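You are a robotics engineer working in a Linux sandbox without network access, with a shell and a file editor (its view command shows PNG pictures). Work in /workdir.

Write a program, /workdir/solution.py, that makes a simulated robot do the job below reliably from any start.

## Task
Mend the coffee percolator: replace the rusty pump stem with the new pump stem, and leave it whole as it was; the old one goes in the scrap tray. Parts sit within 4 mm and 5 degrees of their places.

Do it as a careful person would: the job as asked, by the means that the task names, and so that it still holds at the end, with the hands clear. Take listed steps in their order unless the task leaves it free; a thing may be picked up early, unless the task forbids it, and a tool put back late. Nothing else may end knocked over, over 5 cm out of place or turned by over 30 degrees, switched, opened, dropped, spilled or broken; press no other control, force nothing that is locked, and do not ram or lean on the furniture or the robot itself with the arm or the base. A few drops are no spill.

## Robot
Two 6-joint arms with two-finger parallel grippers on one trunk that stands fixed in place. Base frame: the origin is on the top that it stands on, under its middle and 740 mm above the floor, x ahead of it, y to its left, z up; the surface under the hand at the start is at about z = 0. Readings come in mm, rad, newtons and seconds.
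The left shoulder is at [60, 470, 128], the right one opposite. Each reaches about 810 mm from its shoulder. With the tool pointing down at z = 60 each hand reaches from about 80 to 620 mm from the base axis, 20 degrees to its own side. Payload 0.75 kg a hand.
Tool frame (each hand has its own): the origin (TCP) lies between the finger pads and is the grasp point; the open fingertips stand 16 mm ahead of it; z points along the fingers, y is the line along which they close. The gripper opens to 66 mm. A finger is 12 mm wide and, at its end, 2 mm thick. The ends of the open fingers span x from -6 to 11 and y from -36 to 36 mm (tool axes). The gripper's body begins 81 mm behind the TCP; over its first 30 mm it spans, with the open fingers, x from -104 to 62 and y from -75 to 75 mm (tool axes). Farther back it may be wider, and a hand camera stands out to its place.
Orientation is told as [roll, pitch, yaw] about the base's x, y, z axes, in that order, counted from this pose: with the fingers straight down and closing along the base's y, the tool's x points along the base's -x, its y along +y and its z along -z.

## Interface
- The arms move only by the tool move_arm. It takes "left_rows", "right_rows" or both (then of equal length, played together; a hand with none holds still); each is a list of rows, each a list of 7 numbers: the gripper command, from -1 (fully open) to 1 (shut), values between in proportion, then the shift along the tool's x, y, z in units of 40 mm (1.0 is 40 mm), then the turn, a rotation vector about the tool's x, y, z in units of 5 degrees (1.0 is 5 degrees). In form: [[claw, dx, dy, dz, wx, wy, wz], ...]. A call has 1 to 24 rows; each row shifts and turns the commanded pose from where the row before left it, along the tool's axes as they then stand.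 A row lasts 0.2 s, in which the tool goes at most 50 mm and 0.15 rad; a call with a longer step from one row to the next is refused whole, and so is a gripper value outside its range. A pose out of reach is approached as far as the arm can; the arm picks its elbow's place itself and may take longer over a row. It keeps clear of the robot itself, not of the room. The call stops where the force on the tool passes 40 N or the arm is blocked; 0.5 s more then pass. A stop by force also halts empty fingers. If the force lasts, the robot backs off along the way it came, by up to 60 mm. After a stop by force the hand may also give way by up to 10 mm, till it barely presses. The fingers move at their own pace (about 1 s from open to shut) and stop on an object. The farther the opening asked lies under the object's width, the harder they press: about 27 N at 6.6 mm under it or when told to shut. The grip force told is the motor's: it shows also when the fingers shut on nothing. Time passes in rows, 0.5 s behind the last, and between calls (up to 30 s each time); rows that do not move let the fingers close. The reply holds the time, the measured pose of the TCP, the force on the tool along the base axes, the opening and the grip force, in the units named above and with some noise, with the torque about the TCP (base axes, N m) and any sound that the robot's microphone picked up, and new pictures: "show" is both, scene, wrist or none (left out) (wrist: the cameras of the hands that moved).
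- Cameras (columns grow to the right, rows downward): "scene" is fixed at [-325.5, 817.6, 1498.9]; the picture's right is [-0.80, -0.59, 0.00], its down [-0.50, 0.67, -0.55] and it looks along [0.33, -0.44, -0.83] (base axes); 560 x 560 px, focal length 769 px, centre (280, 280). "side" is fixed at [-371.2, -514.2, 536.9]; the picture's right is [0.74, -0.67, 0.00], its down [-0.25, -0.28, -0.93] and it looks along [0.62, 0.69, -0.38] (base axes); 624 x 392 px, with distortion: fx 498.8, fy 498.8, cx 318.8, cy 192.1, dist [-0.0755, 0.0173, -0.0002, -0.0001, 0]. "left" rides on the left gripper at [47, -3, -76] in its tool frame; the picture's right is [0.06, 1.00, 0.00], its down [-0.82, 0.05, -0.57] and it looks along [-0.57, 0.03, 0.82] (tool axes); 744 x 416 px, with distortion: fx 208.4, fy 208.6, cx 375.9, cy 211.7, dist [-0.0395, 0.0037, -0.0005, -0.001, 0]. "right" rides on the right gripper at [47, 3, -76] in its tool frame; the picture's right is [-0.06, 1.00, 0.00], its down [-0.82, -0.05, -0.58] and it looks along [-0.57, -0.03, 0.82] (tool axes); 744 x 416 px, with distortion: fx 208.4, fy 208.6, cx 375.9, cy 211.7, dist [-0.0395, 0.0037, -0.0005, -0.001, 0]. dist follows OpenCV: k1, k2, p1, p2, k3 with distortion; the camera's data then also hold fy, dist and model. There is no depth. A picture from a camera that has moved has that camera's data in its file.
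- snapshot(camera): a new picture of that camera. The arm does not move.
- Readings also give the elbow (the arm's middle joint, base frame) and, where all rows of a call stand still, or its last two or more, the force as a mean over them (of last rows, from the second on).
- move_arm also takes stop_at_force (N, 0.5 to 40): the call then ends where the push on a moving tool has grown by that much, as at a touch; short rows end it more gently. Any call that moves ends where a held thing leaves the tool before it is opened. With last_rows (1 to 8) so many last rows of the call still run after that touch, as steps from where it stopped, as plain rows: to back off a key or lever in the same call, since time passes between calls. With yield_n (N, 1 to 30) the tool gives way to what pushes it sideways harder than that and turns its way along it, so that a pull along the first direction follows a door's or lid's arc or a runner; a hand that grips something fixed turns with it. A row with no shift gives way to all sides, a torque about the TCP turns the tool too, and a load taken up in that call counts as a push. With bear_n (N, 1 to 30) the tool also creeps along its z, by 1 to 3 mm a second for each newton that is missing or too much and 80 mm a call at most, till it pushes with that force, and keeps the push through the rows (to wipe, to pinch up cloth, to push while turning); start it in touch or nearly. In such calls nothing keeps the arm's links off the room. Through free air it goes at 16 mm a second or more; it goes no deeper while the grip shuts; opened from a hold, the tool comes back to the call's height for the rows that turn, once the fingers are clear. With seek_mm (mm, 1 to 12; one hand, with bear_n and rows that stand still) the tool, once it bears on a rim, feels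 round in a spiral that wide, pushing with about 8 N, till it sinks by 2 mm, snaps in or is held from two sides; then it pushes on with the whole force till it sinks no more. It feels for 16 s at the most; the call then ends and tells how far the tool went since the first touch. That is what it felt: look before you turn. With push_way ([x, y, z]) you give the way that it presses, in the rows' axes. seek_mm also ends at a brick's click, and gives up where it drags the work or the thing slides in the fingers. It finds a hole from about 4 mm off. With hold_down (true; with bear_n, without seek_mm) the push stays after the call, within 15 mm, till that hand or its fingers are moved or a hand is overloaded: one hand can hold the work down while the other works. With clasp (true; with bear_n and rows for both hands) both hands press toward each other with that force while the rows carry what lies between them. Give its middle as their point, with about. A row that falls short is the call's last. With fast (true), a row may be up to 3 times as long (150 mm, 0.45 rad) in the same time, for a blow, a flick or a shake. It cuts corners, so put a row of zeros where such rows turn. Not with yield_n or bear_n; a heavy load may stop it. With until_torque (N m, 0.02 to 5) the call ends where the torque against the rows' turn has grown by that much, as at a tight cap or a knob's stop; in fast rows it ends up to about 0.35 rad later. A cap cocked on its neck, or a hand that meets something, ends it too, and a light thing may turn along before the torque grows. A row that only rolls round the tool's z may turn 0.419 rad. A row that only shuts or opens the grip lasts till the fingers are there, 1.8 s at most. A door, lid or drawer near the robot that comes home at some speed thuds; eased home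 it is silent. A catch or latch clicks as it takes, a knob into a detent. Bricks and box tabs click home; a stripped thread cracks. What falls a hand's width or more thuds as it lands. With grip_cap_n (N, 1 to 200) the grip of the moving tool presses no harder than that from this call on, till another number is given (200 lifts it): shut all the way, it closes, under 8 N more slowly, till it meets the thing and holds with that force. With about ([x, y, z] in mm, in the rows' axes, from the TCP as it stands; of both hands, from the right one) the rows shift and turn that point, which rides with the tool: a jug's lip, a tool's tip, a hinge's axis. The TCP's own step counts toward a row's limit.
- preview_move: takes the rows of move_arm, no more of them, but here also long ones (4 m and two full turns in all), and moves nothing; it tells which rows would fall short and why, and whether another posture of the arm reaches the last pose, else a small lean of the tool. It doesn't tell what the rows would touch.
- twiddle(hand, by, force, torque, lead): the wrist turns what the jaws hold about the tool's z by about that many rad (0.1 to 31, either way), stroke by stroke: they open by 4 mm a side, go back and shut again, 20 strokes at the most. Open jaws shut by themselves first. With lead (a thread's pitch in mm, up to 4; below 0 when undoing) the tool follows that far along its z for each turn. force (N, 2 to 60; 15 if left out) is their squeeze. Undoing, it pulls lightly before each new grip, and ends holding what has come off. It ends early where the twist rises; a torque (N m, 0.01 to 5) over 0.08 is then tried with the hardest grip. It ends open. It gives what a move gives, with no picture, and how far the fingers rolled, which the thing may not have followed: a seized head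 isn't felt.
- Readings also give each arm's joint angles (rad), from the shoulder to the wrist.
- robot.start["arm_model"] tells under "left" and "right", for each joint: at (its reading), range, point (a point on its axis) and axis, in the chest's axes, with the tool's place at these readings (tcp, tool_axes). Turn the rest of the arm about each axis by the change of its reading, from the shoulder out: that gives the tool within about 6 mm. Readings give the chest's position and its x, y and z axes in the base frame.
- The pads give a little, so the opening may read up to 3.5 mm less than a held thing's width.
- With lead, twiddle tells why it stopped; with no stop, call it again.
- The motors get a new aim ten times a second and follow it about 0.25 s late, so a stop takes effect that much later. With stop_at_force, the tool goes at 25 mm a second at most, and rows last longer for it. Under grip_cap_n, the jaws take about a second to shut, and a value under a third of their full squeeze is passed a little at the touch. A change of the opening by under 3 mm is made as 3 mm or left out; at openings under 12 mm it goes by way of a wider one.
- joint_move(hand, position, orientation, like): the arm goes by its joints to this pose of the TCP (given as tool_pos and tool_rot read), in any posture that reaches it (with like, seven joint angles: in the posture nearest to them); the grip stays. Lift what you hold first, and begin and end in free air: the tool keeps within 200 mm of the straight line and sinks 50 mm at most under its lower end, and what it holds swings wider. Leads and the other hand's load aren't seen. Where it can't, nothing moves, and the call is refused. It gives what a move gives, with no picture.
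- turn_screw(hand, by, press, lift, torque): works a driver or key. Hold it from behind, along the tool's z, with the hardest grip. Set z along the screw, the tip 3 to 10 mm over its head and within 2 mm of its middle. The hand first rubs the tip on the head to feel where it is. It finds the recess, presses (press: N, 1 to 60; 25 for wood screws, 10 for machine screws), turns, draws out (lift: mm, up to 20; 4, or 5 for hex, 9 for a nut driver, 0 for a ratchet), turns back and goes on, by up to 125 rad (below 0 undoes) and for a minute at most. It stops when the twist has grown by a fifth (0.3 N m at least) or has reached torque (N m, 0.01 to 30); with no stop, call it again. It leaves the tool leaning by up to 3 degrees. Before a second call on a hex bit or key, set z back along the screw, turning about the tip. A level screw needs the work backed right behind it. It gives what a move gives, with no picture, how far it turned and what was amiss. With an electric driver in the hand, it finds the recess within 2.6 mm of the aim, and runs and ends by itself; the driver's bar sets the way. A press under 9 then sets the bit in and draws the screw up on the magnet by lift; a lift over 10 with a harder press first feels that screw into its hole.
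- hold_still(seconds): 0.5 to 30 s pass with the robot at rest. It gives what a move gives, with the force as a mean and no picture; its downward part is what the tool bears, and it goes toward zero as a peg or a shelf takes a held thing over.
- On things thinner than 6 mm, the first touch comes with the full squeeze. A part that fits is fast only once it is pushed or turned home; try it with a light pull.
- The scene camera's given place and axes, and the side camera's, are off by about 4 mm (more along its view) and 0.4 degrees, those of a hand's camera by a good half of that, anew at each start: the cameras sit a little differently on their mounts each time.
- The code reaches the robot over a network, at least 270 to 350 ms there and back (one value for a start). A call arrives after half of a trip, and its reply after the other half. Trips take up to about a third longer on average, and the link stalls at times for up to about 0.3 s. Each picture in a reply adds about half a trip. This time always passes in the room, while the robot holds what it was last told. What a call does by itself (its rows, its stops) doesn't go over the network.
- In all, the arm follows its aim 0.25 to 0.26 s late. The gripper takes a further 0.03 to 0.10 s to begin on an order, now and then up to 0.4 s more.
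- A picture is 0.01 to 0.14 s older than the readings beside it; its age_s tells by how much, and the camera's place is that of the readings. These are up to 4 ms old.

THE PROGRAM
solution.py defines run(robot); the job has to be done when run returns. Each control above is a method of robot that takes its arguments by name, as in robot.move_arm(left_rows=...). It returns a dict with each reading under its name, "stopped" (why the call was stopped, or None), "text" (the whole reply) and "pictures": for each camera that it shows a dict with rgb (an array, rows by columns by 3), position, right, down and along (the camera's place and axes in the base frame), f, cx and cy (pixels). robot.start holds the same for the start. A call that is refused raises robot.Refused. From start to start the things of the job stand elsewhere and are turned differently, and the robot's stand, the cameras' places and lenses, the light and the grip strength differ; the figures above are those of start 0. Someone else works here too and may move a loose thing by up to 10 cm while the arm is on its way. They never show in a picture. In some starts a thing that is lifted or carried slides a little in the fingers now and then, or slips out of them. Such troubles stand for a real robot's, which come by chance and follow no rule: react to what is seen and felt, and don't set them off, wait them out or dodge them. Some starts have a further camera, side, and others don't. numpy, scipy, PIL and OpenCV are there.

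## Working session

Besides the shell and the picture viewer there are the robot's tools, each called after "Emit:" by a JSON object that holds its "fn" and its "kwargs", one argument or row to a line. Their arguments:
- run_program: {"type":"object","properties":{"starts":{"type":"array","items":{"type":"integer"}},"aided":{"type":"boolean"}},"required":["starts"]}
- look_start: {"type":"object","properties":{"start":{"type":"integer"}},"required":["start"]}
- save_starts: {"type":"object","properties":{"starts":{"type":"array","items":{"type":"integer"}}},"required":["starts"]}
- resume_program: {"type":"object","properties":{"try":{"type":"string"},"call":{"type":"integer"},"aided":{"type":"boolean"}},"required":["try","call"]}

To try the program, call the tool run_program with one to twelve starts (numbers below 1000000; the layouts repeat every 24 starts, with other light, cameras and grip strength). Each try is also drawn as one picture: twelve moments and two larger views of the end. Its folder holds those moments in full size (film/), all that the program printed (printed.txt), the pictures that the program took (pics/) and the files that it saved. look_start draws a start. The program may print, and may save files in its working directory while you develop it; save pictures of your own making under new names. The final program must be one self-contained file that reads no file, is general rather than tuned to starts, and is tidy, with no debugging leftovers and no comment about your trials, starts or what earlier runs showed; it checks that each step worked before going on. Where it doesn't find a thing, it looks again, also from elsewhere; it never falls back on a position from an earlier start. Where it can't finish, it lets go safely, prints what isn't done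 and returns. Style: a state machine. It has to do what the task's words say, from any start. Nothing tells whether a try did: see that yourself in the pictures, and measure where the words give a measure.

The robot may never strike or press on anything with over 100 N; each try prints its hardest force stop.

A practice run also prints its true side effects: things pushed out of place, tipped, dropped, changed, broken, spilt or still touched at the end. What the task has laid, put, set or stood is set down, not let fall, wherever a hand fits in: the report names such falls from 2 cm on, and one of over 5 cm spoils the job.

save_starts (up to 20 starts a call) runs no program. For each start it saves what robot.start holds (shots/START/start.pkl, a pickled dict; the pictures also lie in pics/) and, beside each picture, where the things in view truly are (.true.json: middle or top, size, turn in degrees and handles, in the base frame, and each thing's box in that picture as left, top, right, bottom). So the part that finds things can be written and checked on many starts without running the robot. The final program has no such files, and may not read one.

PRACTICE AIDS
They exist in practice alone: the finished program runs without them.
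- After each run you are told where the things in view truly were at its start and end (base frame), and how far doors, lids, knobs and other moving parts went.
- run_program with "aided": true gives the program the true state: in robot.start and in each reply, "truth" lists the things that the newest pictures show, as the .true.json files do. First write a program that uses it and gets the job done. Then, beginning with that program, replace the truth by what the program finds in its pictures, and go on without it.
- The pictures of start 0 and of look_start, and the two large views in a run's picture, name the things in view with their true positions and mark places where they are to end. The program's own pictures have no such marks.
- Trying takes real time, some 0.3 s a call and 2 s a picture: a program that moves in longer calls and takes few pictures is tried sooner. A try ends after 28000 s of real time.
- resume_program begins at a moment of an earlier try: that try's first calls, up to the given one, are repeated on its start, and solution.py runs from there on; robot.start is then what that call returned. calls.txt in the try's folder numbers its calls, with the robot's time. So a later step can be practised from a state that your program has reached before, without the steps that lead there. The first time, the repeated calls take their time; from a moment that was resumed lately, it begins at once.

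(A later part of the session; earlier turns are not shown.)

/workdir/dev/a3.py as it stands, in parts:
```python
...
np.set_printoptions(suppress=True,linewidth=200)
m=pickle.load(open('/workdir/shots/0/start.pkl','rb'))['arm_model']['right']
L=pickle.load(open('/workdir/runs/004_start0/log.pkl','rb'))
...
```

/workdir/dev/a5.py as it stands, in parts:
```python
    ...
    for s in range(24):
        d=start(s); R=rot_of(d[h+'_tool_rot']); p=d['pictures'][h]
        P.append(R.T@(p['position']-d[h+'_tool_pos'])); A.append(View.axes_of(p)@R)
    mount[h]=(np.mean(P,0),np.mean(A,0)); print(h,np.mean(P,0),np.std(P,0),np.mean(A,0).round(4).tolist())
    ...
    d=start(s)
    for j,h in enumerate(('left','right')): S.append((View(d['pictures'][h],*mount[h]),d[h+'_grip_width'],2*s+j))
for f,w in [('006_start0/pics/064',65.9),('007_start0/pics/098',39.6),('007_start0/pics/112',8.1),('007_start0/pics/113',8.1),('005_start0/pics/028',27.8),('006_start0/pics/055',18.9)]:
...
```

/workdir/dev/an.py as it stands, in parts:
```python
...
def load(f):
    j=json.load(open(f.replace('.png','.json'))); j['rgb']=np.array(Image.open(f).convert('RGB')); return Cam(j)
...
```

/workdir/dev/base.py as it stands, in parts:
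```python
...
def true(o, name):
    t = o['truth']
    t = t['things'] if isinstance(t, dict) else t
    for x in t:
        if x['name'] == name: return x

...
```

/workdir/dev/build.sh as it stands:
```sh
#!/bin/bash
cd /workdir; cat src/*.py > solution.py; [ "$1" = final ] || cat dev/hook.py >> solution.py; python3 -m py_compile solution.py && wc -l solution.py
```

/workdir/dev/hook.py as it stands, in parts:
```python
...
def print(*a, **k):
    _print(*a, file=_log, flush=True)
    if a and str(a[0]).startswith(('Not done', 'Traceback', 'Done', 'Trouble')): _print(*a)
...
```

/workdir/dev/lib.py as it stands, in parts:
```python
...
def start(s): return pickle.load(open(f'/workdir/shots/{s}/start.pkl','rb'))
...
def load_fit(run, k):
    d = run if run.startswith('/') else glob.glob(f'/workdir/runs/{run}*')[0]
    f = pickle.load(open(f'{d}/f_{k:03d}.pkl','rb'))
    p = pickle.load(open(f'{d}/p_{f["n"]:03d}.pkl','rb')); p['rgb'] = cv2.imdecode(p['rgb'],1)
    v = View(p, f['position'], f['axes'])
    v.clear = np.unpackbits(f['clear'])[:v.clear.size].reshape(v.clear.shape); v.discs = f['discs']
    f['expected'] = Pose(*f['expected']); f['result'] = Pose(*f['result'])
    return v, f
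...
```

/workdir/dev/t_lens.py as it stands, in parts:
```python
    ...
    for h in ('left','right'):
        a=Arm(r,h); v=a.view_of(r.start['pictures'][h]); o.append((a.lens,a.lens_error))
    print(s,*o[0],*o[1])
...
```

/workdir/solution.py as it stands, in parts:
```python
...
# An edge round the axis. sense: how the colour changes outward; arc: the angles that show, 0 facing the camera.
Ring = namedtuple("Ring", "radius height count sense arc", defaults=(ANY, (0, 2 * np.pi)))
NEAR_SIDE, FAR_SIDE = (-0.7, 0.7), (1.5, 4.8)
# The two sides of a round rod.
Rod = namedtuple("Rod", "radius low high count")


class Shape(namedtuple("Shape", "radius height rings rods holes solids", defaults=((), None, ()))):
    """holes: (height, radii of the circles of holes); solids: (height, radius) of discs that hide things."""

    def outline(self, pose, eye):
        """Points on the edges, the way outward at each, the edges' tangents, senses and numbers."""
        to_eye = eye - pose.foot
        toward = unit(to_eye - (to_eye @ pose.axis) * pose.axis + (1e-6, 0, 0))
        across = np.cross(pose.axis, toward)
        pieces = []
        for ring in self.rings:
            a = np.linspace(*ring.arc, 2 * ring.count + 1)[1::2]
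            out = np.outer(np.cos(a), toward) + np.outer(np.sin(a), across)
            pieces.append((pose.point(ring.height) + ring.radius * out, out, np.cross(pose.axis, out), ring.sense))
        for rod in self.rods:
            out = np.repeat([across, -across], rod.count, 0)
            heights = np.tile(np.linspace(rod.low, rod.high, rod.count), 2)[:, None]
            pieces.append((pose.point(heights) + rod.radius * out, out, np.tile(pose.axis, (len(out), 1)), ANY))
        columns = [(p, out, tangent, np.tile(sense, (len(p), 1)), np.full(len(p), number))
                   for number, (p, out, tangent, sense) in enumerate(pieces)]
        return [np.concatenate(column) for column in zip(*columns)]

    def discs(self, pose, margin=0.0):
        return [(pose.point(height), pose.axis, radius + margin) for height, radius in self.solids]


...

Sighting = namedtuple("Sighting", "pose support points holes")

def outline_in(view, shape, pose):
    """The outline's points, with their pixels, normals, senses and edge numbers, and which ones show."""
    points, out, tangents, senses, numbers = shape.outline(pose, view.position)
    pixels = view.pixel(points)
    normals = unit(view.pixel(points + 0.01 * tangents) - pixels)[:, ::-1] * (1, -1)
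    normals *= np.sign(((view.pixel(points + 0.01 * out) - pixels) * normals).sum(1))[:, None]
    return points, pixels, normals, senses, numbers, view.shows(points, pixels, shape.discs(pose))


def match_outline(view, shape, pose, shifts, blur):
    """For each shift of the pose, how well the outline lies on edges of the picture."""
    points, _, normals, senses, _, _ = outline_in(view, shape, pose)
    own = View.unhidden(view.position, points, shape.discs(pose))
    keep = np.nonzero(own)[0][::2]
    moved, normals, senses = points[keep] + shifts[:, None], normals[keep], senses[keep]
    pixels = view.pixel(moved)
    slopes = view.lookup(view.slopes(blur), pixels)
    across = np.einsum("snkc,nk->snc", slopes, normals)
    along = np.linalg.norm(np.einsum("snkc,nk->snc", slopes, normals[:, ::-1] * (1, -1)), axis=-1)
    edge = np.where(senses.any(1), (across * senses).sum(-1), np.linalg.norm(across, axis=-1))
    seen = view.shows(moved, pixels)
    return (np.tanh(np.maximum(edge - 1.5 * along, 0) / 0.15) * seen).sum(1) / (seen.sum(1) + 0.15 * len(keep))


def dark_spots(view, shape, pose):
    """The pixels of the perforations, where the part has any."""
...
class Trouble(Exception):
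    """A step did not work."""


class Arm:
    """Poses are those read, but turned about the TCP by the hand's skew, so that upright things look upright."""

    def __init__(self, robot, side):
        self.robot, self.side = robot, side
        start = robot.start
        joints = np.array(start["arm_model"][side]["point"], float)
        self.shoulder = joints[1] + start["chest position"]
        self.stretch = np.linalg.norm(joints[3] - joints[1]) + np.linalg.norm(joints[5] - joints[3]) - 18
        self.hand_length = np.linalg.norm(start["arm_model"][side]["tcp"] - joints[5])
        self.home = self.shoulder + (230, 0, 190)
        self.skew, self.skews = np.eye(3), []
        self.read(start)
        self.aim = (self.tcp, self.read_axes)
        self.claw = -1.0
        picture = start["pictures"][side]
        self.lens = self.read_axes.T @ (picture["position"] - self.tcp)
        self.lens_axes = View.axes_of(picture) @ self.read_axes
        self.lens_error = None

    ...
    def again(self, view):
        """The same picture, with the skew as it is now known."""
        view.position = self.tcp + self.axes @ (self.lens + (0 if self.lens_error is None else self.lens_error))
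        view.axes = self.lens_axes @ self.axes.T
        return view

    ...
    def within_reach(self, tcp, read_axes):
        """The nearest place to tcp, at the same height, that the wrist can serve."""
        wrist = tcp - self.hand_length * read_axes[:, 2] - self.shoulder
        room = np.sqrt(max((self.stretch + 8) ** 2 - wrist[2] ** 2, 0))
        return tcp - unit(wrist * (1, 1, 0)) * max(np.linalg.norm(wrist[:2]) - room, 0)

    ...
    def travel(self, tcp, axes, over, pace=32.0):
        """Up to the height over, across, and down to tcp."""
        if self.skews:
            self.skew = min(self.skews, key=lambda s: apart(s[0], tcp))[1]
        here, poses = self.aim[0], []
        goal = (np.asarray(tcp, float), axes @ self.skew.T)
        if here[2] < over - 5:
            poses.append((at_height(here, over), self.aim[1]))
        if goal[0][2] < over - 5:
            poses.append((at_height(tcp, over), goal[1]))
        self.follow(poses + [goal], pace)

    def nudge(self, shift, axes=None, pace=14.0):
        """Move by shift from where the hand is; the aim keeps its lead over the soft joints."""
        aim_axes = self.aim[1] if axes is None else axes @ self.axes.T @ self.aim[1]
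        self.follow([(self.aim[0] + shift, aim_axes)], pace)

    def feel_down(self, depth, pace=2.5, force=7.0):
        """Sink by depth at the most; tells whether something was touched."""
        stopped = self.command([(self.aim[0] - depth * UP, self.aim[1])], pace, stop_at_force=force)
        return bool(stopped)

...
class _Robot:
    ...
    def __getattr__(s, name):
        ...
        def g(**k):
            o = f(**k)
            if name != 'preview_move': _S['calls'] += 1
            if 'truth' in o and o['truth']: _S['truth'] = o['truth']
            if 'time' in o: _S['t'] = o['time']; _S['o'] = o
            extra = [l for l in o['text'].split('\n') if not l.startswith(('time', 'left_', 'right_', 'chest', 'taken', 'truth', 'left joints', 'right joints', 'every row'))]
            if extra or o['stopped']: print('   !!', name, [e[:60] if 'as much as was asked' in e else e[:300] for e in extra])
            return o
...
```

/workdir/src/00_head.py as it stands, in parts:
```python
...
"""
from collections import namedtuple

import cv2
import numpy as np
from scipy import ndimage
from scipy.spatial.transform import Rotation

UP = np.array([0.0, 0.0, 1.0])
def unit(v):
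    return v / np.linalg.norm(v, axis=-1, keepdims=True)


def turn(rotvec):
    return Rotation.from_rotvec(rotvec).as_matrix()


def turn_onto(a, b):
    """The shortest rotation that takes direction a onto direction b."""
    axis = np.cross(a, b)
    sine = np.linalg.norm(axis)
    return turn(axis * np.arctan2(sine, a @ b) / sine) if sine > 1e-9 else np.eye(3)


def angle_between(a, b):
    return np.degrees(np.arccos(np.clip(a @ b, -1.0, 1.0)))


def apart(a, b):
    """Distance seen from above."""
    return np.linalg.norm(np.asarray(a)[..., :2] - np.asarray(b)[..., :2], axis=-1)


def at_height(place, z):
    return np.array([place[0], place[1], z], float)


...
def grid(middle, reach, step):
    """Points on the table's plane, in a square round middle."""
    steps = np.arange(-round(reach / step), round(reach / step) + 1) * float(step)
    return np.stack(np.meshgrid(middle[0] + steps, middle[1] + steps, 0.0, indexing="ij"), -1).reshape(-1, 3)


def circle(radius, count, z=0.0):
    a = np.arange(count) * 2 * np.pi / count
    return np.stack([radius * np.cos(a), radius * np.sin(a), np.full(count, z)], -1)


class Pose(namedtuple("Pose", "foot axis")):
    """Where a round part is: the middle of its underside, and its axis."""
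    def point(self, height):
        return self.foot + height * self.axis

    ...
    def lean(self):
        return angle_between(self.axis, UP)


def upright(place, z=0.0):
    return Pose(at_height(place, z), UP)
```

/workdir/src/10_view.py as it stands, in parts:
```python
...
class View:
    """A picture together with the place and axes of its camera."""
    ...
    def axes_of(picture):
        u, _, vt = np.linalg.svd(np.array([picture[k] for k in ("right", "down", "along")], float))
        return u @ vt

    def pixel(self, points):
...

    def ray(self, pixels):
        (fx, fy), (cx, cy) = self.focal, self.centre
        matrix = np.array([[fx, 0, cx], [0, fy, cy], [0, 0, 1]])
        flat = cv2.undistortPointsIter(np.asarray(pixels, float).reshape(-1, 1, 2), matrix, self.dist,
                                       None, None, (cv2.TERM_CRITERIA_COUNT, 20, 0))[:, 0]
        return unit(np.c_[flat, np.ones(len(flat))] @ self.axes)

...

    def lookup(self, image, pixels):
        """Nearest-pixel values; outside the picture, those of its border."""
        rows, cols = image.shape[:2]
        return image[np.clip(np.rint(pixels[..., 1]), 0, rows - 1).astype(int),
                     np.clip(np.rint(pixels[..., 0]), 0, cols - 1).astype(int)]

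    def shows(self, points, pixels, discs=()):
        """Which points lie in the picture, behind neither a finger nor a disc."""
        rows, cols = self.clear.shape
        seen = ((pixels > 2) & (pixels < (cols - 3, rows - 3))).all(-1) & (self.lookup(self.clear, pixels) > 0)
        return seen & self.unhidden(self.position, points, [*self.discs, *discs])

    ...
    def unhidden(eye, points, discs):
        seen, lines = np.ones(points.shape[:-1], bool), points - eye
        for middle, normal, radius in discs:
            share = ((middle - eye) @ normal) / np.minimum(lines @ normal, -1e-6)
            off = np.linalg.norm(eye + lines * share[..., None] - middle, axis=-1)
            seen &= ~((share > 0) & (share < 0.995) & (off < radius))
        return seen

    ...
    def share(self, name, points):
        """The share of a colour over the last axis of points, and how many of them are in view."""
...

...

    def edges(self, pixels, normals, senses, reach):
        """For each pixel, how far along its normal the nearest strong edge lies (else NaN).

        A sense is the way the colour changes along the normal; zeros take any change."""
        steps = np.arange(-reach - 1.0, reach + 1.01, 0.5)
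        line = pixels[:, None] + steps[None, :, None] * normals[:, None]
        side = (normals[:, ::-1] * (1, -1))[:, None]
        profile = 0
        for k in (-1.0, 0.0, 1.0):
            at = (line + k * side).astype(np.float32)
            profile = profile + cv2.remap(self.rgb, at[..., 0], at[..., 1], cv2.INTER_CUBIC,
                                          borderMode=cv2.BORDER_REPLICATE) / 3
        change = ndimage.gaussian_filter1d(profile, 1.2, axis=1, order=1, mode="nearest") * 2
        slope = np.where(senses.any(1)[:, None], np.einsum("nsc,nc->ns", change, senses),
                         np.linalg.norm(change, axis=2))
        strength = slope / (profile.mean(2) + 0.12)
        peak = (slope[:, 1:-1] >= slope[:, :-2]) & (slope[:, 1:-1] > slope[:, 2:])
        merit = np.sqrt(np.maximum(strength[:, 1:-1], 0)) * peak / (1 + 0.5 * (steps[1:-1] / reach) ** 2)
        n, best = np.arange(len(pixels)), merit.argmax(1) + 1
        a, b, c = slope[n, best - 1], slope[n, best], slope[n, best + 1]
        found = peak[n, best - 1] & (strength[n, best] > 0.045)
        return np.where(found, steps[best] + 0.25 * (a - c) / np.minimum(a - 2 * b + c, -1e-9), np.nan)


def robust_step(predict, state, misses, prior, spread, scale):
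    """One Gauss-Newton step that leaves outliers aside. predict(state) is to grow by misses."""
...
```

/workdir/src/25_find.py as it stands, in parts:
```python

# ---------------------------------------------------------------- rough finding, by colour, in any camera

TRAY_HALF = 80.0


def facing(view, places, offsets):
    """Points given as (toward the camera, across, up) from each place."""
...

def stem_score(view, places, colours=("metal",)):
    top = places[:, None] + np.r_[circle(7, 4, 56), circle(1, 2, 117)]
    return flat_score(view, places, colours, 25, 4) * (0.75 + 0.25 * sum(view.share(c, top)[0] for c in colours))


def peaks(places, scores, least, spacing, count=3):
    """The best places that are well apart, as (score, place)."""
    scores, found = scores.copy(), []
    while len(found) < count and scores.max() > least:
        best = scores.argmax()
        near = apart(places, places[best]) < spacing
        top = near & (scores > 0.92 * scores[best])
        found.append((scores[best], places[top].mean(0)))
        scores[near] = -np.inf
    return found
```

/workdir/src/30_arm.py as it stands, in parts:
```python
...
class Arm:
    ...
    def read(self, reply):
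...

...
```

```bash
cd /workdir; cat > src/20_parts.py <<'E'


# ---------------------------------------------------------------- the parts and their outlines

ANY = np.zeros(3)
LIGHTER = np.full(3, 0.58)
UNBLUE = np.array([0.75, 0.65, 0.0])
UNRED = np.array([-0.9, -0.4, 0.0])
NEAR_SIDE, FAR_SIDE = (-0.7, 0.7), (1.5, 4.8)

# An edge round the axis. sense: how the colour changes outward; arc: the angles that show, 0 facing the camera.
Ring = namedtuple("Ring", "radius height count sense arc", defaults=(ANY, (0, 2 * np.pi)))
# The two sides of a round rod.
Rod = namedtuple("Rod", "radius low high count")


class Shape(namedtuple("Shape", "radius height rings rods holes solids", defaults=((), None, ()))):
    """holes: (height, radii of the circles of holes); solids: (height, radius) of discs that hide things."""

    def outline(self, pose, eye):
        """Points on the edges, the way outward at each, the edges' tangents, senses and numbers."""
        to_eye = eye - pose.foot
        toward = unit(to_eye - (to_eye @ pose.axis) * pose.axis + (1e-6, 0, 0))
        across = np.cross(pose.axis, toward)
        pieces = []
        for ring in self.rings:
            a = np.linspace(*ring.arc, 2 * ring.count + 1)[1::2, None]
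            out, tangent = np.cos(a) * toward + np.sin(a) * across, np.cos(a) * across - np.sin(a) * toward
            pieces.append((pose.point(ring.height) + ring.radius * out, out, tangent, ring.sense))
        for rod in self.rods:
            out = np.repeat([across, -across], rod.count, 0)
            heights = np.tile(np.linspace(rod.low, rod.high, rod.count), 2)[:, None]
            pieces.append((pose.point(heights) + rod.radius * out, out, np.tile(pose.axis, (len(out), 1)), ANY))
        columns = [(p, out, tangent, np.tile(sense, (len(p), 1)), np.full(len(p), number))
                   for number, (p, out, tangent, sense) in enumerate(pieces)]
        return [np.concatenate(column) for column in zip(*columns)]

    def discs(self, pose, margin=0.0):
        return [(pose.point(height), pose.axis, radius + margin) for height, radius in self.solids]


POT = Shape(58.0, 125.0, [Ring(53.8, 125, 120, LIGHTER), Ring(49.9, 125, 60), Ring(57.8, 1, 20, ANY, NEAR_SIDE)],
            solids=[(125, 53.3)])
LID = Shape(54.5, 49.0, [Ring(54.5, 8, 140)], solids=[(8, 54.0), (25, 11), (35, 14), (44, 12)])
SPREADER = Shape(45.0, 15.0, [Ring(45.1, 3, 110), Ring(9.3, 15, 20), Ring(5.5, 15, 16, LIGHTER)],
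                 holes=(3, 15 + 4.81 * np.arange(6)), solids=[(3, 44.6), (9, 9), (15, 5)])
BASKET = Shape(44.0, 40.0, [Ring(44, 40, 110), Ring(40.8, 40, 50), Ring(8.6, 40, 20), Ring(5.4, 40, 16, LIGHTER)],
               holes=(3, 13 + 4.8 * np.arange(6)), solids=[(0, 42), (20, 43), (39, 43.5)])
STEM = Shape(25.0, 118.0, [Ring(25, 2, 60), Ring(11, 56, 30), Ring(4.6, 116.5, 24, ANY, FAR_SIDE)],
             [Rod(4.5, 64, 112, 10)], solids=[(2, 24.5), (55, 10.8)] + [(h, 4.2) for h in (*range(60, 115, 5), 116)])
STEM_IN_POT = STEM._replace(rings=[Ring(4.6, 116.5, 40, UNRED, FAR_SIDE), Ring(11, 56, 24, UNRED)],
                            rods=[Rod(4.5, 80, 114, 8)])

# How far a part may be from where it is expected: sideways and in height (mm), and in lean (degrees).
Slack = namedtuple("Slack", "reach height lean")
# support: the share of the visible outline that lies on edges; points, holes: how many edge points and holes agree.
Sighting = namedtuple("Sighting", "pose support points holes")


def outline_in(view, shape, pose):
    """The outline's points, with their pixels, normals, senses and edge numbers, and which ones show."""
    points, out, tangents, senses, numbers = shape.outline(pose, view.position)
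    pixels = view.pixel(points)
    normals = unit(view.pixel(points + 0.01 * tangents) - pixels)[:, ::-1] * (1, -1)
    normals *= np.sign(((view.pixel(points + 0.01 * out) - pixels) * normals).sum(1))[:, None]
    return points, pixels, normals, senses, numbers, view.shows(points, pixels, shape.discs(pose))


def match_outline(view, shape, pose, shifts, blur):
    """For each shift of the pose, how well the outline lies on edges of the picture."""
    points, _, normals, senses, _, _ = outline_in(view, shape, pose)
    keep = np.nonzero(View.unhidden(view.position, points, shape.discs(pose)))[0][::2]
    moved, normals, senses = points[keep] + shifts[:, None], normals[keep], senses[keep]
    pixels = view.pixel(moved)
    slopes = view.lookup(view.slopes(blur), pixels)
    across = slopes[..., 0, :] * normals[:, :1] + slopes[..., 1, :] * normals[:, 1:]
    along = np.linalg.norm(slopes[..., 0, :] * normals[:, 1:] - slopes[..., 1, :] * normals[:, :1], axis=-1)
    edge = np.where(senses.any(1), (across * senses).sum(-1), np.linalg.norm(across, axis=-1))
    seen = view.shows(moved, pixels)
    return (np.tanh(np.maximum(edge - 1.5 * along, 0) / 0.15) * seen).sum(1) / (seen.sum(1) + 0.15 * len(keep))


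def hole_radii(view, rays, pose, height):
    """How far from the axis the rays meet the perforated face."""
    middle = pose.point(height)
    reach = ((middle - view.position) @ pose.axis) / np.minimum(rays @ pose.axis, -1e-3)
    return np.linalg.norm(view.position + rays * reach[:, None] - middle, axis=1)


def fit_outline(view, shape, pose, expected, slack, reaches):
    """Draw the outline onto the picture's edges, which are sought within ever fewer pixels."""
    pivot, frame = shape.rings[0].height, turn_onto(UP, expected.axis)

    def pose_of(state):
        axis = frame @ unit(np.r_[state[3:], 1.0])
        return Pose(state[:3] - pivot * axis, axis)

    slant = pose.axis @ frame
    state = np.r_[pose.point(pivot), slant[:2] / slant[2]]
    prior = np.r_[state[:2], expected.point(pivot)[2], 0.0, 0.0]
    spread = np.r_[30.0, 30.0, slack.height, np.radians([slack.lean] * 2)]
    rays = np.zeros((0, 3))
    for reach in reaches:
        _, pixels, normals, senses, _, seen = outline_in(view, shape, pose_of(state))
        if seen.sum() < 12:
            return Sighting(pose, 0.0, 0, 0)
        misses = np.full(len(seen), np.nan)
        misses[seen] = view.edges(pixels[seen], normals[seen], senses[seen], reach)
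        used = np.isfinite(misses)
        wanted = misses[used]
        scale = view.focal[0] / np.linalg.norm(state[:3] - view.position)
        if shape.holes and reach <= 2:
            height, radii = shape.holes
            off = radii - hole_radii(view, view.dark_spots(), pose_of(state), height)[:, None]
            off = off[np.arange(len(off)), abs(off).argmin(1)]
            rays, wanted = view.dark_spots()[abs(off) < 2], np.r_[wanted, scale * off[abs(off) < 2]]

        def predict(s):
            p = pose_of(s)
            along = (view.pixel(shape.outline(p, view.position)[0][used]) * normals[used]).sum(1)
            return np.r_[along, scale * hole_radii(view, rays, p, shape.holes[0])] if len(rays) else along

        state, left = robust_step(predict, state, wanted, prior, spread, max(0.8, 0.6 * reach))
    points = int((abs(left[:used.sum()]) < 1.0).sum())
    support = points / max(seen.sum(), 0.2 * len(seen))
    return Sighting(pose_of(state), support, points, int((abs(left[used.sum():]) < 0.45).sum()))


def leaning(pose, degrees, pivot):
    """The pose, and the same leant all round by each of these angles, about the height pivot."""
    turns = [np.radians(angle) * way for angle in degrees for way in circle(1.0, 8) @ turn_onto(UP, pose.axis).T]
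    axes = [pose.axis] + [turn(rotvec) @ pose.axis for rotvec in turns]
    return [Pose(pose.point(pivot) - pivot * axis, axis) for axis in axes]


def sight(view, shape, guesses, slack):
    """Find a part within the slack of one of the guessed poses."""
    pivot = shape.rings[0].height
    step = float(np.clip(slack.reach / 12, 1.0, 4.0))
    size = view.focal[0] / np.linalg.norm(guesses[0].point(pivot) - view.position)
    blur = float(np.clip(np.round(step * size), 2, 6) / 2)
    shifts, starts = grid((0, 0), slack.reach, step), []
    for guess in guesses:
        scores = match_outline(view, shape, guess, shifts, blur)
        starts += [(score, Pose(guess.foot + shift, guess.axis), guess)
                   for score, shift in peaks(shifts, scores, -1, 2 * step + 1)]
    starts.sort(key=lambda start: -start[0])

    def merit(sighting):
        return sighting.points * sighting.support + sighting.holes

    found = [(fit_outline(view, shape, guesses[0], guesses[0], slack, (2, 1.5, 1.5)), guesses[0])]
    found += [(fit_outline(view, shape, pose, guess, slack, (5, 3, 2, 1.5)), guess) for _, pose, guess in starts[:3]]
    best, guess = max(found, key=lambda f: merit(f[0]))
    if slack.height > 2 or slack.lean > 2:
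        # Edges that lie close together may have been mistaken for each other: try heights and leans nearby.
        shifts, starts = grid((0, 0), 4, 1), []
        for rise in np.linspace(-1, 1, 5) * slack.height:
            along = view.position - best.pose.point(pivot)
            foot = best.pose.foot + along * (guess.point(pivot)[2] + rise - best.pose.point(pivot)[2]) / along[2]
            level = Pose(foot + pivot * (best.pose.axis - guess.axis), guess.axis)
            for pose in leaning(level, [slack.lean], pivot):
                scores = match_outline(view, shape, pose, shifts, 1.0)
                starts.append((scores.max(), Pose(pose.foot + shifts[scores.argmax()], pose.axis)))
        starts = [best.pose] + [pose for _, pose in sorted(starts, key=lambda start: -start[0])[:4]]
        best = max([best] + [fit_outline(view, shape, p, guess, slack, (4, 3, 2, 1.5, 1.5)) for p in starts], key=merit)
    return best
E
python3 - <<'E'
p='/workdir/src/10_view.py'; s=open(p).read()
s=s.replace('''            share = ((middle - eye) @ normal) / np.minimum(lines @ normal, -1e-6)
''','''            share = ((middle - eye) @ normal) / (lines @ normal + 1e-9)
''')
s=s.replace('''    def edges(self, pixels''','''    def dark_spots(self):
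        """The rays to small dark spots, such as perforations."""
        if "spots" not in self._maps:
            blob = ndimage.gaussian_laplace(np.log(self.rgb.mean(2) + 0.03), 1.1)
            peak = (blob == ndimage.maximum_filter(blob, 3)) & (blob > 0.05) & (self.clear > 0)
            v, u = np.add(np.nonzero(peak[1:-1, 1:-1]), 1)
            left, right, above, below = blob[v, u - 1], blob[v, u + 1], blob[v - 1, u], blob[v + 1, u]
            bend_u, bend_v = left + right - 2 * blob[v, u] - 1e-9, above + below - 2 * blob[v, u] - 1e-9
            pixels = np.c_[u + 0.5 * (left - right) / bend_u, v + 0.5 * (above - below) / bend_v]
            self._maps["spots"] = self.undistorted(pixels[(bend_u / bend_v > 0.4) & (bend_u / bend_v < 2.5)])
        return self._maps["spots"] @ self.axes

    def edges(self, pixels''')
a=s.index('    def ray(self'); b=s.index('    def lookup')
s=s[:a]+'''    def undistorted(self, pixels):
        """The rays through pixels, in the camera's axes."""
        if not len(pixels):
            return np.zeros((0, 3))
        (fx, fy), (cx, cy) = self.focal, self.centre
        matrix = np.array([[fx, 0, cx], [0, fy, cy], [0, 0, 1]])
        flat = cv2.undistortPointsIter(np.asarray(pixels, float).reshape(-1, 1, 2), matrix, self.dist,
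                                       None, None, (cv2.TERM_CRITERIA_COUNT, 20, 0))[:, 0]
        return unit(np.c_[flat, np.ones(len(flat))])

'''+s[b:]
open(p,'w').write(s)
E
cat > dev/t_fit.py <<'E'
import sys,time; sys.path.insert(0,'/workdir/dev')
from lib import *
rng=np.random.default_rng(int(sys.argv[2]) if len(sys.argv)>2 else 0)
want=sys.argv[1].split(',')
from collections import defaultdict
R=defaultdict(list)
for d in sorted(glob.glob('/workdir/runs/009_*')):
    for ff in sorted(glob.glob(d+'/f_*.pkl')):
        f=pickle.load(open(ff,'rb'))
        if f['shape'] not in want or f['reach']<50: continue
        k=int(ff[-7:-4]); v,f=load_fit(d,k); sh=globals()[f['shape']]; v.discs=[]
        ref=sight(v,sh,[Pose(f['result'].foot,UP)],Slack(10,5,4))
        ref=sight(v,sh,[ref.pose],Slack(4,5,3))
        p0,a0=v.position.copy(),v.axes.copy()
        for rep in range(2):
            a=rng.uniform(0,6.28); Q=turn(np.radians(rng.uniform(2,6))*np.array([np.cos(a),np.sin(a),0]))@turn_onto(ref.pose.axis,UP)
            piv=ref.pose.point(sh.rings[0].height)
            v.position=piv+Q@(p0-piv); v.axes=a0@Q.T; true=Pose(piv+Q@(ref.pose.foot-piv),Q@ref.pose.axis)
            g=Pose(piv-sh.rings[0].height*UP+np.r_[rng.uniform(-30,30,2),rng.uniform(-7,7)],UP)
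            t=time.process_time(); r=sight(v,sh,[g],Slack(50,6,4)); t=time.process_time()-t
            e=np.linalg.norm(r.pose.point(sh.rings[0].height)-piv); ea=angle_between(r.pose.axis,true.axis)
            R[f['shape']].append((e,ea,r.support,r.points,r.holes,t))
            if e>2 or ea>1: print(d[-10:],k,f['shape'],'err %.1f %.1f sup %.2f n %d h %d | ref sup %.2f n %d'%(e,ea,r.support,r.points,r.holes,ref.support,ref.points))
for k,v in R.items(): print(k,len(v)); print(np.percentile(v,[0,10,50,90,100],axis=0))
E
python3 dev/t_fit.py POT,LID,STEM,SPREADER,BASKET
```

```text
009_start5 6 POT err 4.9 1.9 sup 0.58 n 117 h 0 | ref sup 0.95 n 190
LID 26
[[  0.01   0.04   0.98 128.     0.     0.15]
 [  0.02   0.06   0.99 132.     0.     0.15]
 [  0.03   0.1    1.   140.     0.     0.17]
 [  0.08   0.14   1.   140.     0.     0.18]
 [  0.09   0.19   1.   140.     0.     0.22]]
POT 48
[[  0.     0.     0.58 117.     0.     0.18]
 [  0.     0.     0.89 153.3    0.     0.2 ]
 [  0.01   0.01   0.91 178.     0.     0.21]
 [  0.02   0.03   0.96 185.     0.     0.23]
 [  4.95   1.92   0.97 190.     0.     0.32]]
STEM 18
[[  0.     0.     0.91 109.     0.     0.18]
 [  0.12   0.01   0.91 109.7    0.     0.18]
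 [  0.33   0.06   0.94 113.5    0.     0.21]
 [  0.59   0.25   0.96 115.3    0.     0.29]
 [  0.77   0.64   0.97 116.     0.     0.38]]
BASKET 12
[[  0.     0.01   0.96 189.   161.     0.21]
 [  0.     0.01   0.96 189.   162.3    0.21]
 [  0.01   0.01   0.97 190.5  167.     0.23]
 [  0.01   0.01   0.98 192.9  169.8    0.27]
 [  0.02   0.02   0.98 193.   170.     0.35]]
SPREADER 10
[[  0.     0.05   0.95 138.   198.     0.17]
 [  0.01   0.06   0.95 138.   198.     0.17]
 [  0.02   0.07   0.96 140.   198.     0.19]
 [  0.03   0.09   0.98 143.   198.     0.21]
 [  0.04   0.1    0.98 143.   198.     0.23]]
```

```bash
cd /workdir; python3 - <<'E'
p='/workdir/src/20_parts.py'; s=open(p).read()
a=s.index('def sight(view')
s=s[:a]+'''def merit(sighting):
    return sighting.points * sighting.support + sighting.holes


def sharpen(view, shape, sighting, expected, slack):
    """Edges that lie close together may have been mistaken for each other: try other heights and leans."""
    pivot, shifts, starts = shape.rings[0].height, grid((0, 0), 4, 1), []
    middle = sighting.pose.point(pivot)
    line = view.position - middle
    for z in expected.point(pivot)[2] + np.linspace(-1, 1, 5) * slack.height:
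        level = Pose(middle + line * (z - middle[2]) / line[2] - pivot * expected.axis, expected.axis)
        for pose in leaning(level, [slack.lean], pivot):
            scores = match_outline(view, shape, pose, shifts, 1.0)
            starts.append((scores.max(), Pose(pose.foot + shifts[scores.argmax()], pose.axis)))
    poses = [sighting.pose] + [pose for _, pose in sorted(starts, key=lambda start: -start[0])[:4]]
    return max([sighting] + [fit_outline(view, shape, p, expected, slack, (4, 3, 2, 1.5, 1.5)) for p in poses], key=merit)


def sight(view, shape, guesses, slack):
    """Find a part within the slack of one of the guessed poses."""
    step = float(np.clip(slack.reach / 12, 1.0, 4.0))
    size = view.focal[0] / np.linalg.norm(guesses[0].point(shape.rings[0].height) - view.position)
    blur = float(np.clip(np.round(step * size), 2, 6) / 2)
    shifts, starts = grid((0, 0), slack.reach, step), []
    for guess in guesses:
        scores = match_outline(view, shape, guess, shifts, blur)
        starts += [(score, Pose(guess.foot + shift, guess.axis), guess)
                   for score, shift in peaks(shifts, scores, -1, 2 * step + 1)]
    found = [(fit_outline(view, shape, guesses[0], guesses[0], slack, (2, 1.5, 1.5)), guesses[0])]
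    for _, pose, guess in sorted(starts, key=lambda start: -start[0])[:3 + min(len(guesses) // 4, 7)]:
        found.append((fit_outline(view, shape, pose, guess, slack, (5, 3, 2, 1.5)), guess))
    best, guess = max(found, key=lambda f: merit(f[0]))
    if max(slack.height, slack.lean) > 2:
        best = sharpen(view, shape, best, guess, slack)
        if 0.4 < best.support < 0.8:
            best = sharpen(view, shape, best, guess, slack)
    return best
'''
open(p,'w').write(s)
E
cat > src/30_arm.py <<'E'


# ---------------------------------------------------------------- one arm with its hand and camera

FINGERS_DOWN = np.diag([-1.0, 1.0, -1.0])
FULL_OPENING = 66.0
# The outline of a finger as its camera sees it, in tool axes, with y counted from the pad.
FINGER = np.array([[15.07, 18.36, -18.69], [9.06, 0.09, 16.04], [-0.95, -0.15, 15.4], [-23.72, 6.27, -45.63]])
FINGER_BACK = np.array([[-24.0, 8.0, -70.0], [25.0, 90.0, -62.0], [24.0, 62.0, -40.0], [18.0, 30.0, -27.0]])
# The hand's bulk as balls (x, y, z, radius); those of a finger with y counted from the pad.
FINGER_BALLS = np.array([[4, 2, 11, 5], [3, 5, -5, 10], [0, 10, -25, 16], [0, 20, -52, 27]], float)
BODY_BALLS = np.array([[x, y, -96, 15] for x in range(-89, 48, 17) for y in range(-60, 61, 20)] + [[50, 0, -84, 22]], float)

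# What was learnt at a place: how the hand is truly turned against its readings, and the table's height in them.
Bearing = namedtuple("Bearing", "place skew floor")


class Trouble(Exception):
    """A step did not work."""


def clearance(tcp, axes, opening, posts):
    """How near the hand comes to upright posts (x, y, radius, top)."""
    finger = FINGER_BALLS + (0, opening / 2, 0, 0)
    balls = np.r_[finger, finger * (1, -1, 1, 1), BODY_BALLS]
    middles = (tcp + balls[:, :3] @ axes.T)[:, None]
    beside, above = apart(middles, posts) - posts[:, 2], middles[..., 2] - posts[:, 3]
    gaps = np.where((beside > 0) & (above > 0), np.hypot(beside, above), np.maximum(beside, above))
    return (gaps - balls[:, 3:]).min()


class Arm:
    """Poses are those read, but turned about the TCP by the hand's skew, so that upright things look upright."""

    def __init__(self, robot, side):
        self.robot, self.side = robot, side
        model = robot.start["arm_model"][side]
        joints = np.array(model["point"], float)
        self.shoulder = joints[1] + robot.start["chest position"]
        self.stretch = np.linalg.norm(joints[3] - joints[1]) + np.linalg.norm(joints[5] - joints[3]) - 18
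        self.hand_length = np.linalg.norm(model["tcp"] - joints[5])
        self.home = self.shoulder + (230, 0, 190)
        self.skew, self.floor, self.bearings = np.eye(3), 0.0, []
        self.lens = self.lens_axes = None
        self.lens_measured = self.loaded = False
        self.claw = -1.0
        self.read(robot.start)
        self.aim = (self.tcp, self.read_axes)

    def read(self, reply):
        self.tcp = np.array(reply[self.side + "_tool_pos"], float)
        self.read_axes = Rotation.from_euler("xyz", reply[self.side + "_tool_rot"]).as_matrix() @ FINGERS_DOWN
        self.opening = reply[self.side + "_grip_width"]

    @property
    def axes(self):
        return self.read_axes @ self.skew

    def to_hand(self, pose):
        return Pose(self.axes.T @ (pose.foot - self.tcp), self.axes.T @ pose.axis)

    def from_hand(self, pose):
        return Pose(self.tcp + self.axes @ pose.foot, self.axes @ pose.axis)

    # -- seeing

    def look(self):
        """A picture from the hand's camera, with the fingers masked."""
        picture = self.play([self.still_row()], show="wrist")["pictures"][self.side]
        if not self.lens_measured:
            self.lens = self.read_axes.T @ (picture["position"] - self.tcp)
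            self.lens_axes = View.axes_of(picture) @ self.read_axes
            self.measure_lens(picture)
        view = View(picture, self.lens, self.lens_axes)
        for sign in (-1, 1):
            corners = (np.r_[FINGER, FINGER_BACK] + (0, self.opening / 2, 0)) * (1, sign, 1)
            cv2.fillPoly(view.clear, [np.rint(view.pixel(corners)).astype(np.int32)], 0)
        view.clear = cv2.erode(view.clear, np.ones((7, 7), np.uint8))
        return self.orient(view)

    def orient(self, view):
        view.position, view.axes = self.tcp + self.axes @ self.lens, self.lens_axes @ self.axes.T
        return view

    def measure_lens(self, picture):
        """Mend the camera's place on the hand, from where it sees the fingers."""
        view = View(picture, self.lens, self.lens_axes)
        sides = np.diff(FINGER, axis=0)
        points = (FINGER[:-1, None] + sides[:, None] * np.linspace(0.12, 0.88, 12)[:, None]).reshape(-1, 3)
        points, tangents = points + (0, self.opening / 2, 0), np.repeat(sides, 12, 0)
        points, tangents = np.r_[points * (1, -1, 1), points], np.r_[tangents * (1, -1, 1), tangents]
        error = np.zeros(3)
        for reach in (16, 12, 8, 5, 3, 2):
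            pixels = view.pixel(points - error)
            normals = unit(view.pixel(points - error + 0.01 * tangents) - pixels)[:, ::-1] * (1, -1)
            normals[len(points) // 2:] *= -1
            misses = view.edges(pixels, normals, np.tile(LIGHTER, (len(points), 1)), reach)
            used = np.isfinite(misses)
            error, left = robust_step(lambda e: (view.pixel(points[used] - e) * normals[used]).sum(1), error,
                                      misses[used], np.zeros(3), np.full(3, 3.0), max(0.8, 0.6 * reach))
        if (abs(left) < 0.8).sum() > 0.7 * len(points):
            self.lens, self.lens_measured = self.lens + error, True

    def level(self, view, pose, height):
        """Learn from a thing known to stand upright at this height over the table; returns its mended pose."""
        in_hand = self.to_hand(pose)
        self.skew = self.read_axes.T @ turn_onto(pose.axis, UP) @ self.axes
        pose = self.from_hand(in_hand)
        self.floor = pose.foot[2] - height
        self.bearings = [b for b in self.bearings if apart(b.place, pose.foot) > 60]
        self.bearings.append(Bearing(pose.foot, self.skew, self.floor))
        self.orient(view)
        return pose

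    def recall(self, place):
        """Take up what was learnt nearest to a place."""
        if self.bearings:
            _, self.skew, self.floor = min(self.bearings, key=lambda b: apart(b.place, place))

    # -- reach

    def attitude(self, place, tilt, swing=0.0):
        """Tool axes with the fingers leaning by tilt degrees away from the shoulder, then swung about the vertical."""
        way = np.asarray(place)[:2] - self.shoulder[:2]
        heading = np.degrees(np.arctan2(way[1], way[0])) + swing
        return Rotation.from_euler("yz", [-tilt, heading], degrees=True).as_matrix() @ FINGERS_DOWN

    def wrist(self, tcp, axes):
        return tcp - self.hand_length * axes[:, 2] - self.shoulder

    def reaches(self, tcp, axes):
        wrist = self.wrist(tcp, axes)
        return np.linalg.norm(wrist) < self.stretch and np.linalg.norm(wrist[:2]) > 140

    def within_reach(self, tcp, axes):
        """The nearest place to tcp, at the same height, that the wrist can serve."""
        wrist = self.wrist(tcp, axes)
        room = np.sqrt(max((self.stretch + 10) ** 2 - wrist[2] ** 2, 0))
        return tcp - unit(wrist * (1, 1, 0)) * max(np.linalg.norm(wrist[:2]) - room, 0)

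    def viewpoint(self, place, axes, z):
        """Where the TCP has to be, at height z, for its camera to have place well in view."""
        lens, line = axes @ self.lens, axes @ (-0.21, 0.0, 0.98)
        return at_height(place - lens + line * (z + lens[2] - place[2]) / line[2], z)

    # -- moving

    def still_row(self):
        return [self.claw, 0, 0, 0, 0, 0, 0]

    def rows_to(self, tcp, read_axes, pace):
        (start, axes), rows = self.aim, []
        twist = Rotation.from_matrix(axes.T @ read_axes).as_rotvec()
        count = int(max(1, np.ceil(np.linalg.norm(tcp - start) / pace), np.ceil(np.linalg.norm(twist) / 0.11)))
        for k in range(count):
            shift = (axes @ turn(twist * k / count)).T @ (tcp - start) / count
            rows.append([self.claw, *(shift / 40).tolist(), *(np.degrees(twist) / count / 5).tolist()])
        self.aim = (tcp, read_axes)
        return rows

    def play(self, rows, show="none", **options):
        """Run rows and return the last reply. Any stop but an expected touch is trouble."""
        for first in range(0, len(rows), 24):
            reply = self.robot.move_arm(**{self.side + "_rows": rows[first:first + 24]}, show=show, **options)
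            self.read(reply)
            stopped = reply["stopped"] or ""
            if options and "as much as was asked" in stopped:
                self.aim = (at_height(self.aim[0], self.tcp[2]), self.aim[1])
                break
            if stopped or "short" in reply["text"]:
                self.aim = (self.tcp, self.read_axes)
                raise Trouble(f"the {self.side} arm {stopped or 'fell short'}")
        if self.loaded and self.opening < 3:
            raise Trouble(f"the {self.side} hand lost what it held")
        return reply

    def follow(self, poses, pace):
        self.play([row for tcp, axes in poses for row in self.rows_to(self.within_reach(tcp, axes), axes, pace)])

    def travel(self, tcp, axes, over, pace=36.0):
        """Up to the height over, across, and down to tcp."""
        self.recall(tcp)
        (here, turned), read_axes = self.aim, axes @ self.skew.T
        poses = [(at_height(here, over), turned)] if here[2] < over - 5 else []
        poses += [(at_height(tcp, over), read_axes)] if tcp[2] < over - 5 else []
        self.follow(poses + [(tcp, read_axes)], pace)

    def rise(self, z):
        if self.aim[0][2] < z:
            self.follow([(at_height(self.aim[0], z), self.aim[1])], 14.0)

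    def nudge(self, shift, axes=None):
        """Move by shift from where the hand is; the aim keeps its lead over the soft joints."""
        aim_axes = self.aim[1] if axes is None else axes @ self.axes.T @ self.aim[1]
        self.follow([(self.aim[0] + shift, aim_axes)], 10.0)

    def glide(self, point, goal, axes=None, within=1.5):
        """Bring a point of the hand down goal's axis to its foot, in ever shorter steps that each mend the course."""
        idle = 0
        for _ in range(16):
            miss = goal.foot - self.tcp - self.axes @ point
            left = -miss @ goal.axis
            aside = miss + left * goal.axis
            idle += left < 1
            if left < 1 and (np.linalg.norm(aside) < within or idle > 4):
                return
            if axes is not None and left > 12:
                self.nudge(aside + (self.axes - axes) @ point - (0.5 * left + 1.5) * goal.axis, axes)
            else:
                self.nudge(aside - np.clip(left, 0, 0.5 * max(left, 0) + 1.5) * goal.axis)
        raise Trouble(f"the {self.side} hand does not get down")

    def feel_down(self, depth, force=7.0):
        """Sink by depth at the most; tells whether something was touched."""
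        rows = self.rows_to(self.aim[0] - depth * UP, self.aim[1], 3.0)
        return bool(self.play(rows, stop_at_force=force)["stopped"])

    def set_opening(self, opening):
        self.claw = float(np.clip(1 - 2 * opening / FULL_OPENING, -1, 1))

    def grip(self, opening):
        self.loaded = False
        self.set_opening(opening)
        self.play([self.still_row()] * 2)
        return self.opening

    def go_home(self):
        if apart(self.tcp, self.home) > 30 or self.tcp[2] < self.home[2] - 40:
            self.travel(self.home, self.attitude(self.home, 10), over=max(self.aim[0][2], 270 if self.loaded else 230))
E
cat > src/35_things.py <<'E'


# ---------------------------------------------------------------- what is known of the things and the table

Where = Enum("Where", "POT TABLE TRAY HAND LOST")
CLEAR = 160.0  # with its underside at this height a carried part passes over the open pot and a standing stem


@dataclass(eq=False)
class Thing:
    name: str
    shape: Shape
    score: Callable         # how much places look like it from afar
    spread: float           # how far it stands out from its middle
    where: Where = Where.LOST
    pose: Pose = None       # where it was last seen; in the hand's axes while it is held


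@dataclass(eq=False)
class Part(Thing):
    seat: float = 0.0       # height of its underside in the percolator
    mouth: float = 0.0      # height of its underside where it may first meet something on its way in
    grip: float = 0.0       # height of the TCP over its underside when it is held
    width: float = 0.0      # what the fingers then read
    opening: float = 0.0    # how wide they come for it
    seated: bool = False
    grasp: Pose = None      # its pose in the hand when it was taken, or after it last slid
    failures: int = 0


class Missing(Trouble):
    def __init__(self, thing):
        super().__init__(f"the {thing.name} is not where it was")
        self.thing = thing


class Table:
    """Where the pictures show bare table, and where something unknown may stand."""

    def __init__(self, views, things):
        self.places = grid((250, 0), 700, 10)
        square = (int(np.sqrt(len(self.places))),) * 2
        bare = np.max([view.share("table", self.places[:, None])[0] for view in views], 0) > 0.5
        bare = ndimage.binary_closing(bare.reshape(square))
        known = np.min([apart(self.places, thing.pose.foot) - thing.spread for thing in things], 0) < 30
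        unknown = ndimage.binary_opening(~bare & ~known.reshape(square), iterations=2)
        self.bare_round = ndimage.distance_transform_edt(bare).ravel() * 10
        self.open_round = ndimage.distance_transform_edt(~unknown) * 10
        border = self.places[(unknown & ~ndimage.binary_erosion(unknown)).ravel()]
        self.posts = np.c_[border[:, :2], np.tile((5.0, 265.0), (len(border), 1))]

    def openness(self, places):
        """How far places are from anything unknown."""
        cells = np.clip(np.rint((places - self.places[0]) / 10).astype(int), 0, len(self.open_round) - 1)
        return self.open_round[cells[..., 0], cells[..., 1]]
E
cat > src/40_job.py <<'E'


# ---------------------------------------------------------------- the job

State = Enum("State", "SURVEY PLAN SEARCH TAKE PARK SCRAP FIT INSPECT RECOVER FINISH END")
TILTS = (10, 14, 18, 22, 26, 30, 35, 40)
SWINGS = (0, 20, -20, 40, -40, 65, -65, 90, -90)
TRUNK = (-10.0, 0.0, 45.0, 900.0)
TRAY_FLOOR = 4.0
FIRST_LOOK, NEXT_LOOK = Slack(50, 6, 4), Slack(10, 2, 2)


class Job:
    """A state machine: each state's method does one step, checks it and names the next state."""

    def __init__(self, robot):
        self.robot = robot
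        self.arms = [Arm(robot, "left"), Arm(robot, "right")]
        self.pot = Thing("pot", POT, pot_score, 108)
        self.tray = Thing("scrap tray", None, tray_score, 110)
        self.lid = Part("lid", LID, partial(flat_score, colours=["blue"], radius=54, height=10), 55, Where.POT,
                        seat=118, mouth=125, grip=39, width=27.9, opening=56, seated=True)
        self.spreader = Part("spreader", SPREADER, partial(flat_score, colours=["metal"], radius=45, height=3), 45,
                             Where.POT, seat=100, mouth=122, grip=21.5, width=18.6, opening=38)
        self.basket = Part("basket", BASKET, partial(flat_score, colours=["metal"], radius=46, height=25), 44,
                           Where.POT, seat=60, mouth=122, grip=40, width=16.3, opening=34)
        self.old = Part("rusty stem", STEM, partial(stem_score, colours=["rust"]), 25, Where.POT,
                        seat=4, grip=98, width=8.1, opening=32)
        self.new = Part("new stem", STEM, partial(stem_score, colours=["metal"]), 25,
                        seat=4, mouth=30, grip=98, width=8.1, opening=38)
        self.parts = [self.lid, self.spreader, self.basket, self.old, self.new]
        self.views, self.room_views, self.table, self.bad_spots = [], [], None, []
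        self.arm, self.tilt = self.arms[0], TILTS[0]
        self.part = self.sought = self.spot = self.trouble = None
        self.troubles = 0

    def run(self):
        state = State.SURVEY
        while state is not State.END:
            try:
                state = getattr(self, state.name.lower())()
            except (Trouble, self.robot.Refused) as trouble:
                print(f"Trouble at {state.name}: {trouble}")
                self.trouble, self.troubles = trouble, self.troubles + 1
                state = State.RECOVER if self.troubles <= 25 else State.END if state is State.FINISH else State.FINISH
        undone = [] if self.old.where is Where.TRAY else ["the rusty stem is not in the scrap tray"]
        undone += [f"the {part.name} is not in its place" for part in self.parts[::-1]
                   if part is not self.old and not part.seated]
        print("Not done: " + "; ".join(undone) if undone else "Done: the percolator is mended.")

    # -- the states

    def survey(self):
        """Look round with the arms where they start and with the arms out of the way."""
        self.views = [arm.look() for arm in self.arms]
        first = [View(self.robot.start["pictures"][name]) for name in self.room_cameras()]
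        self.look_round()
        self.room_views += first
        self.views += first
        return State.PLAN

    def plan(self):
        """Choose the next part, the hand for it and where it goes."""
        part = self.part = self.next_part()
        if part is None:
            return State.FINISH
        self.sought = next((t for t in (self.pot, self.tray, self.new, part) if t.where is Where.LOST), None)
        if self.sought:
            return State.SEARCH
        self.table = self.table or Table(self.views, (self.pot, self.tray, self.new))
        held = part.where is Where.HAND
        hands = [(self.arm, self.tilt)] if held else self.all_hands()
        source = [] if held else [part.pose]
        if part is self.old:
            goal, then = upright(self.tray.pose.foot, TRAY_FLOOR), State.SCRAP
        elif self.old.where is Where.TRAY and not (held and part.failures % 3 == 2):
            goal, then = upright(self.pot.pose.foot, part.seat), State.FIT
        else:
            goal, then = None, State.PARK
        if goal is not None:
            easiest = self.best_hand(self.all_hands(), [goal])[0]
            if easiest == np.inf:
                self.trouble = Trouble(f"no hand reaches the place of the {part.name}")
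                return State.FINISH
            cost, arm, tilt = self.best_hand(hands, source + [goal])
            if cost == np.inf or not held and tilt > max(26, easiest + 6):
                self.spot, then = self.free_spot(self.arms, self.tilt if held else 26), State.PARK
                cost, arm, tilt = self.best_hand(hands, source + [upright(self.spot)])
        else:
            cost, arm, tilt = self.best_hand(hands, source)
            self.spot = self.free_spot([arm], tilt)
        if cost == np.inf:
            raise Trouble(f"no hand reaches the {part.name}")
        self.arm, self.tilt = arm, tilt
        return then if held else State.TAKE

    def search(self):
        """Look for a thing from close by: where it was, where the room's cameras suggest, then all over the table."""
        thing = self.sought
        for place in self.likely_places(thing):
            arm = self.view_place(place)
            if arm:
                view = self.look(arm)
                self.views.append(view)
                if self.recognise(arm, view, thing, place):
                    return State.PLAN
        return State.FINISH

    def take(self):
        """Close in on the part, looking three times, grip it and lift it."""
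        arm, part = self.arm, self.part
        planned = part.pose
        self.clear_way(arm)
        arm.set_opening(part.opening)
        above = planned.point(part.grip + 75)
        arm.travel(at_height(above, max(above[2], 150)), self.stance(arm, self.tilt, planned)[1], over=210)
        self.see(part, FIRST_LOOK)
        if apart(part.pose.foot, planned.foot) > 30:
            return State.PLAN
        axes = self.stance(arm, self.tilt, part.pose)[1]
        for rise in (46, 22):
            arm.nudge(part.pose.point(part.grip + rise) - arm.tcp, axes)
            self.see(part, NEXT_LOOK)
        arm.glide(np.zeros(3), Pose(part.pose.point(part.grip), part.pose.axis))
        grasp = arm.to_hand(part.pose)
        if abs(arm.grip(0) - part.width) > 2.5:
            arm.grip(part.opening)
            raise Missing(part)
        part.pose = part.grasp = grasp
        part.where, part.seated, arm.loaded = Where.HAND, False, True
        arm.rise(self.carry_height())
        self.look(arm)
        part.grasp = part.pose
        return State.PLAN

    def park(self):
        """Stand the part on the chosen spot of the table."""
        self.set_down(upright(self.spot), Where.TABLE)
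        return State.PLAN

    def scrap(self):
        """Stand the rusty stem in the middle of the tray."""
        arm, planned = self.arm, self.tray.pose.foot
        axes = self.upright_axes(upright(planned, TRAY_FLOOR))
        self.clear_way(arm)
        arm.travel(arm.viewpoint(planned, axes, self.carry_height()), axes, self.carry_height(), pace=25.0)
        if not self.recognise(arm, self.look(arm), self.tray, planned):
            raise Missing(self.tray)
        if apart(self.tray.pose.foot, planned) < 35:
            self.set_down(upright(self.tray.pose.foot, TRAY_FLOOR), Where.TRAY)
        return State.PLAN

    def fit(self):
        """Lower the part into the pot, over the stem where it goes on one, and let go when it sits."""
        arm, part = self.arm, self.part
        seat = upright(self.pot.pose.foot, part.seat)
        self.clear_way(arm)
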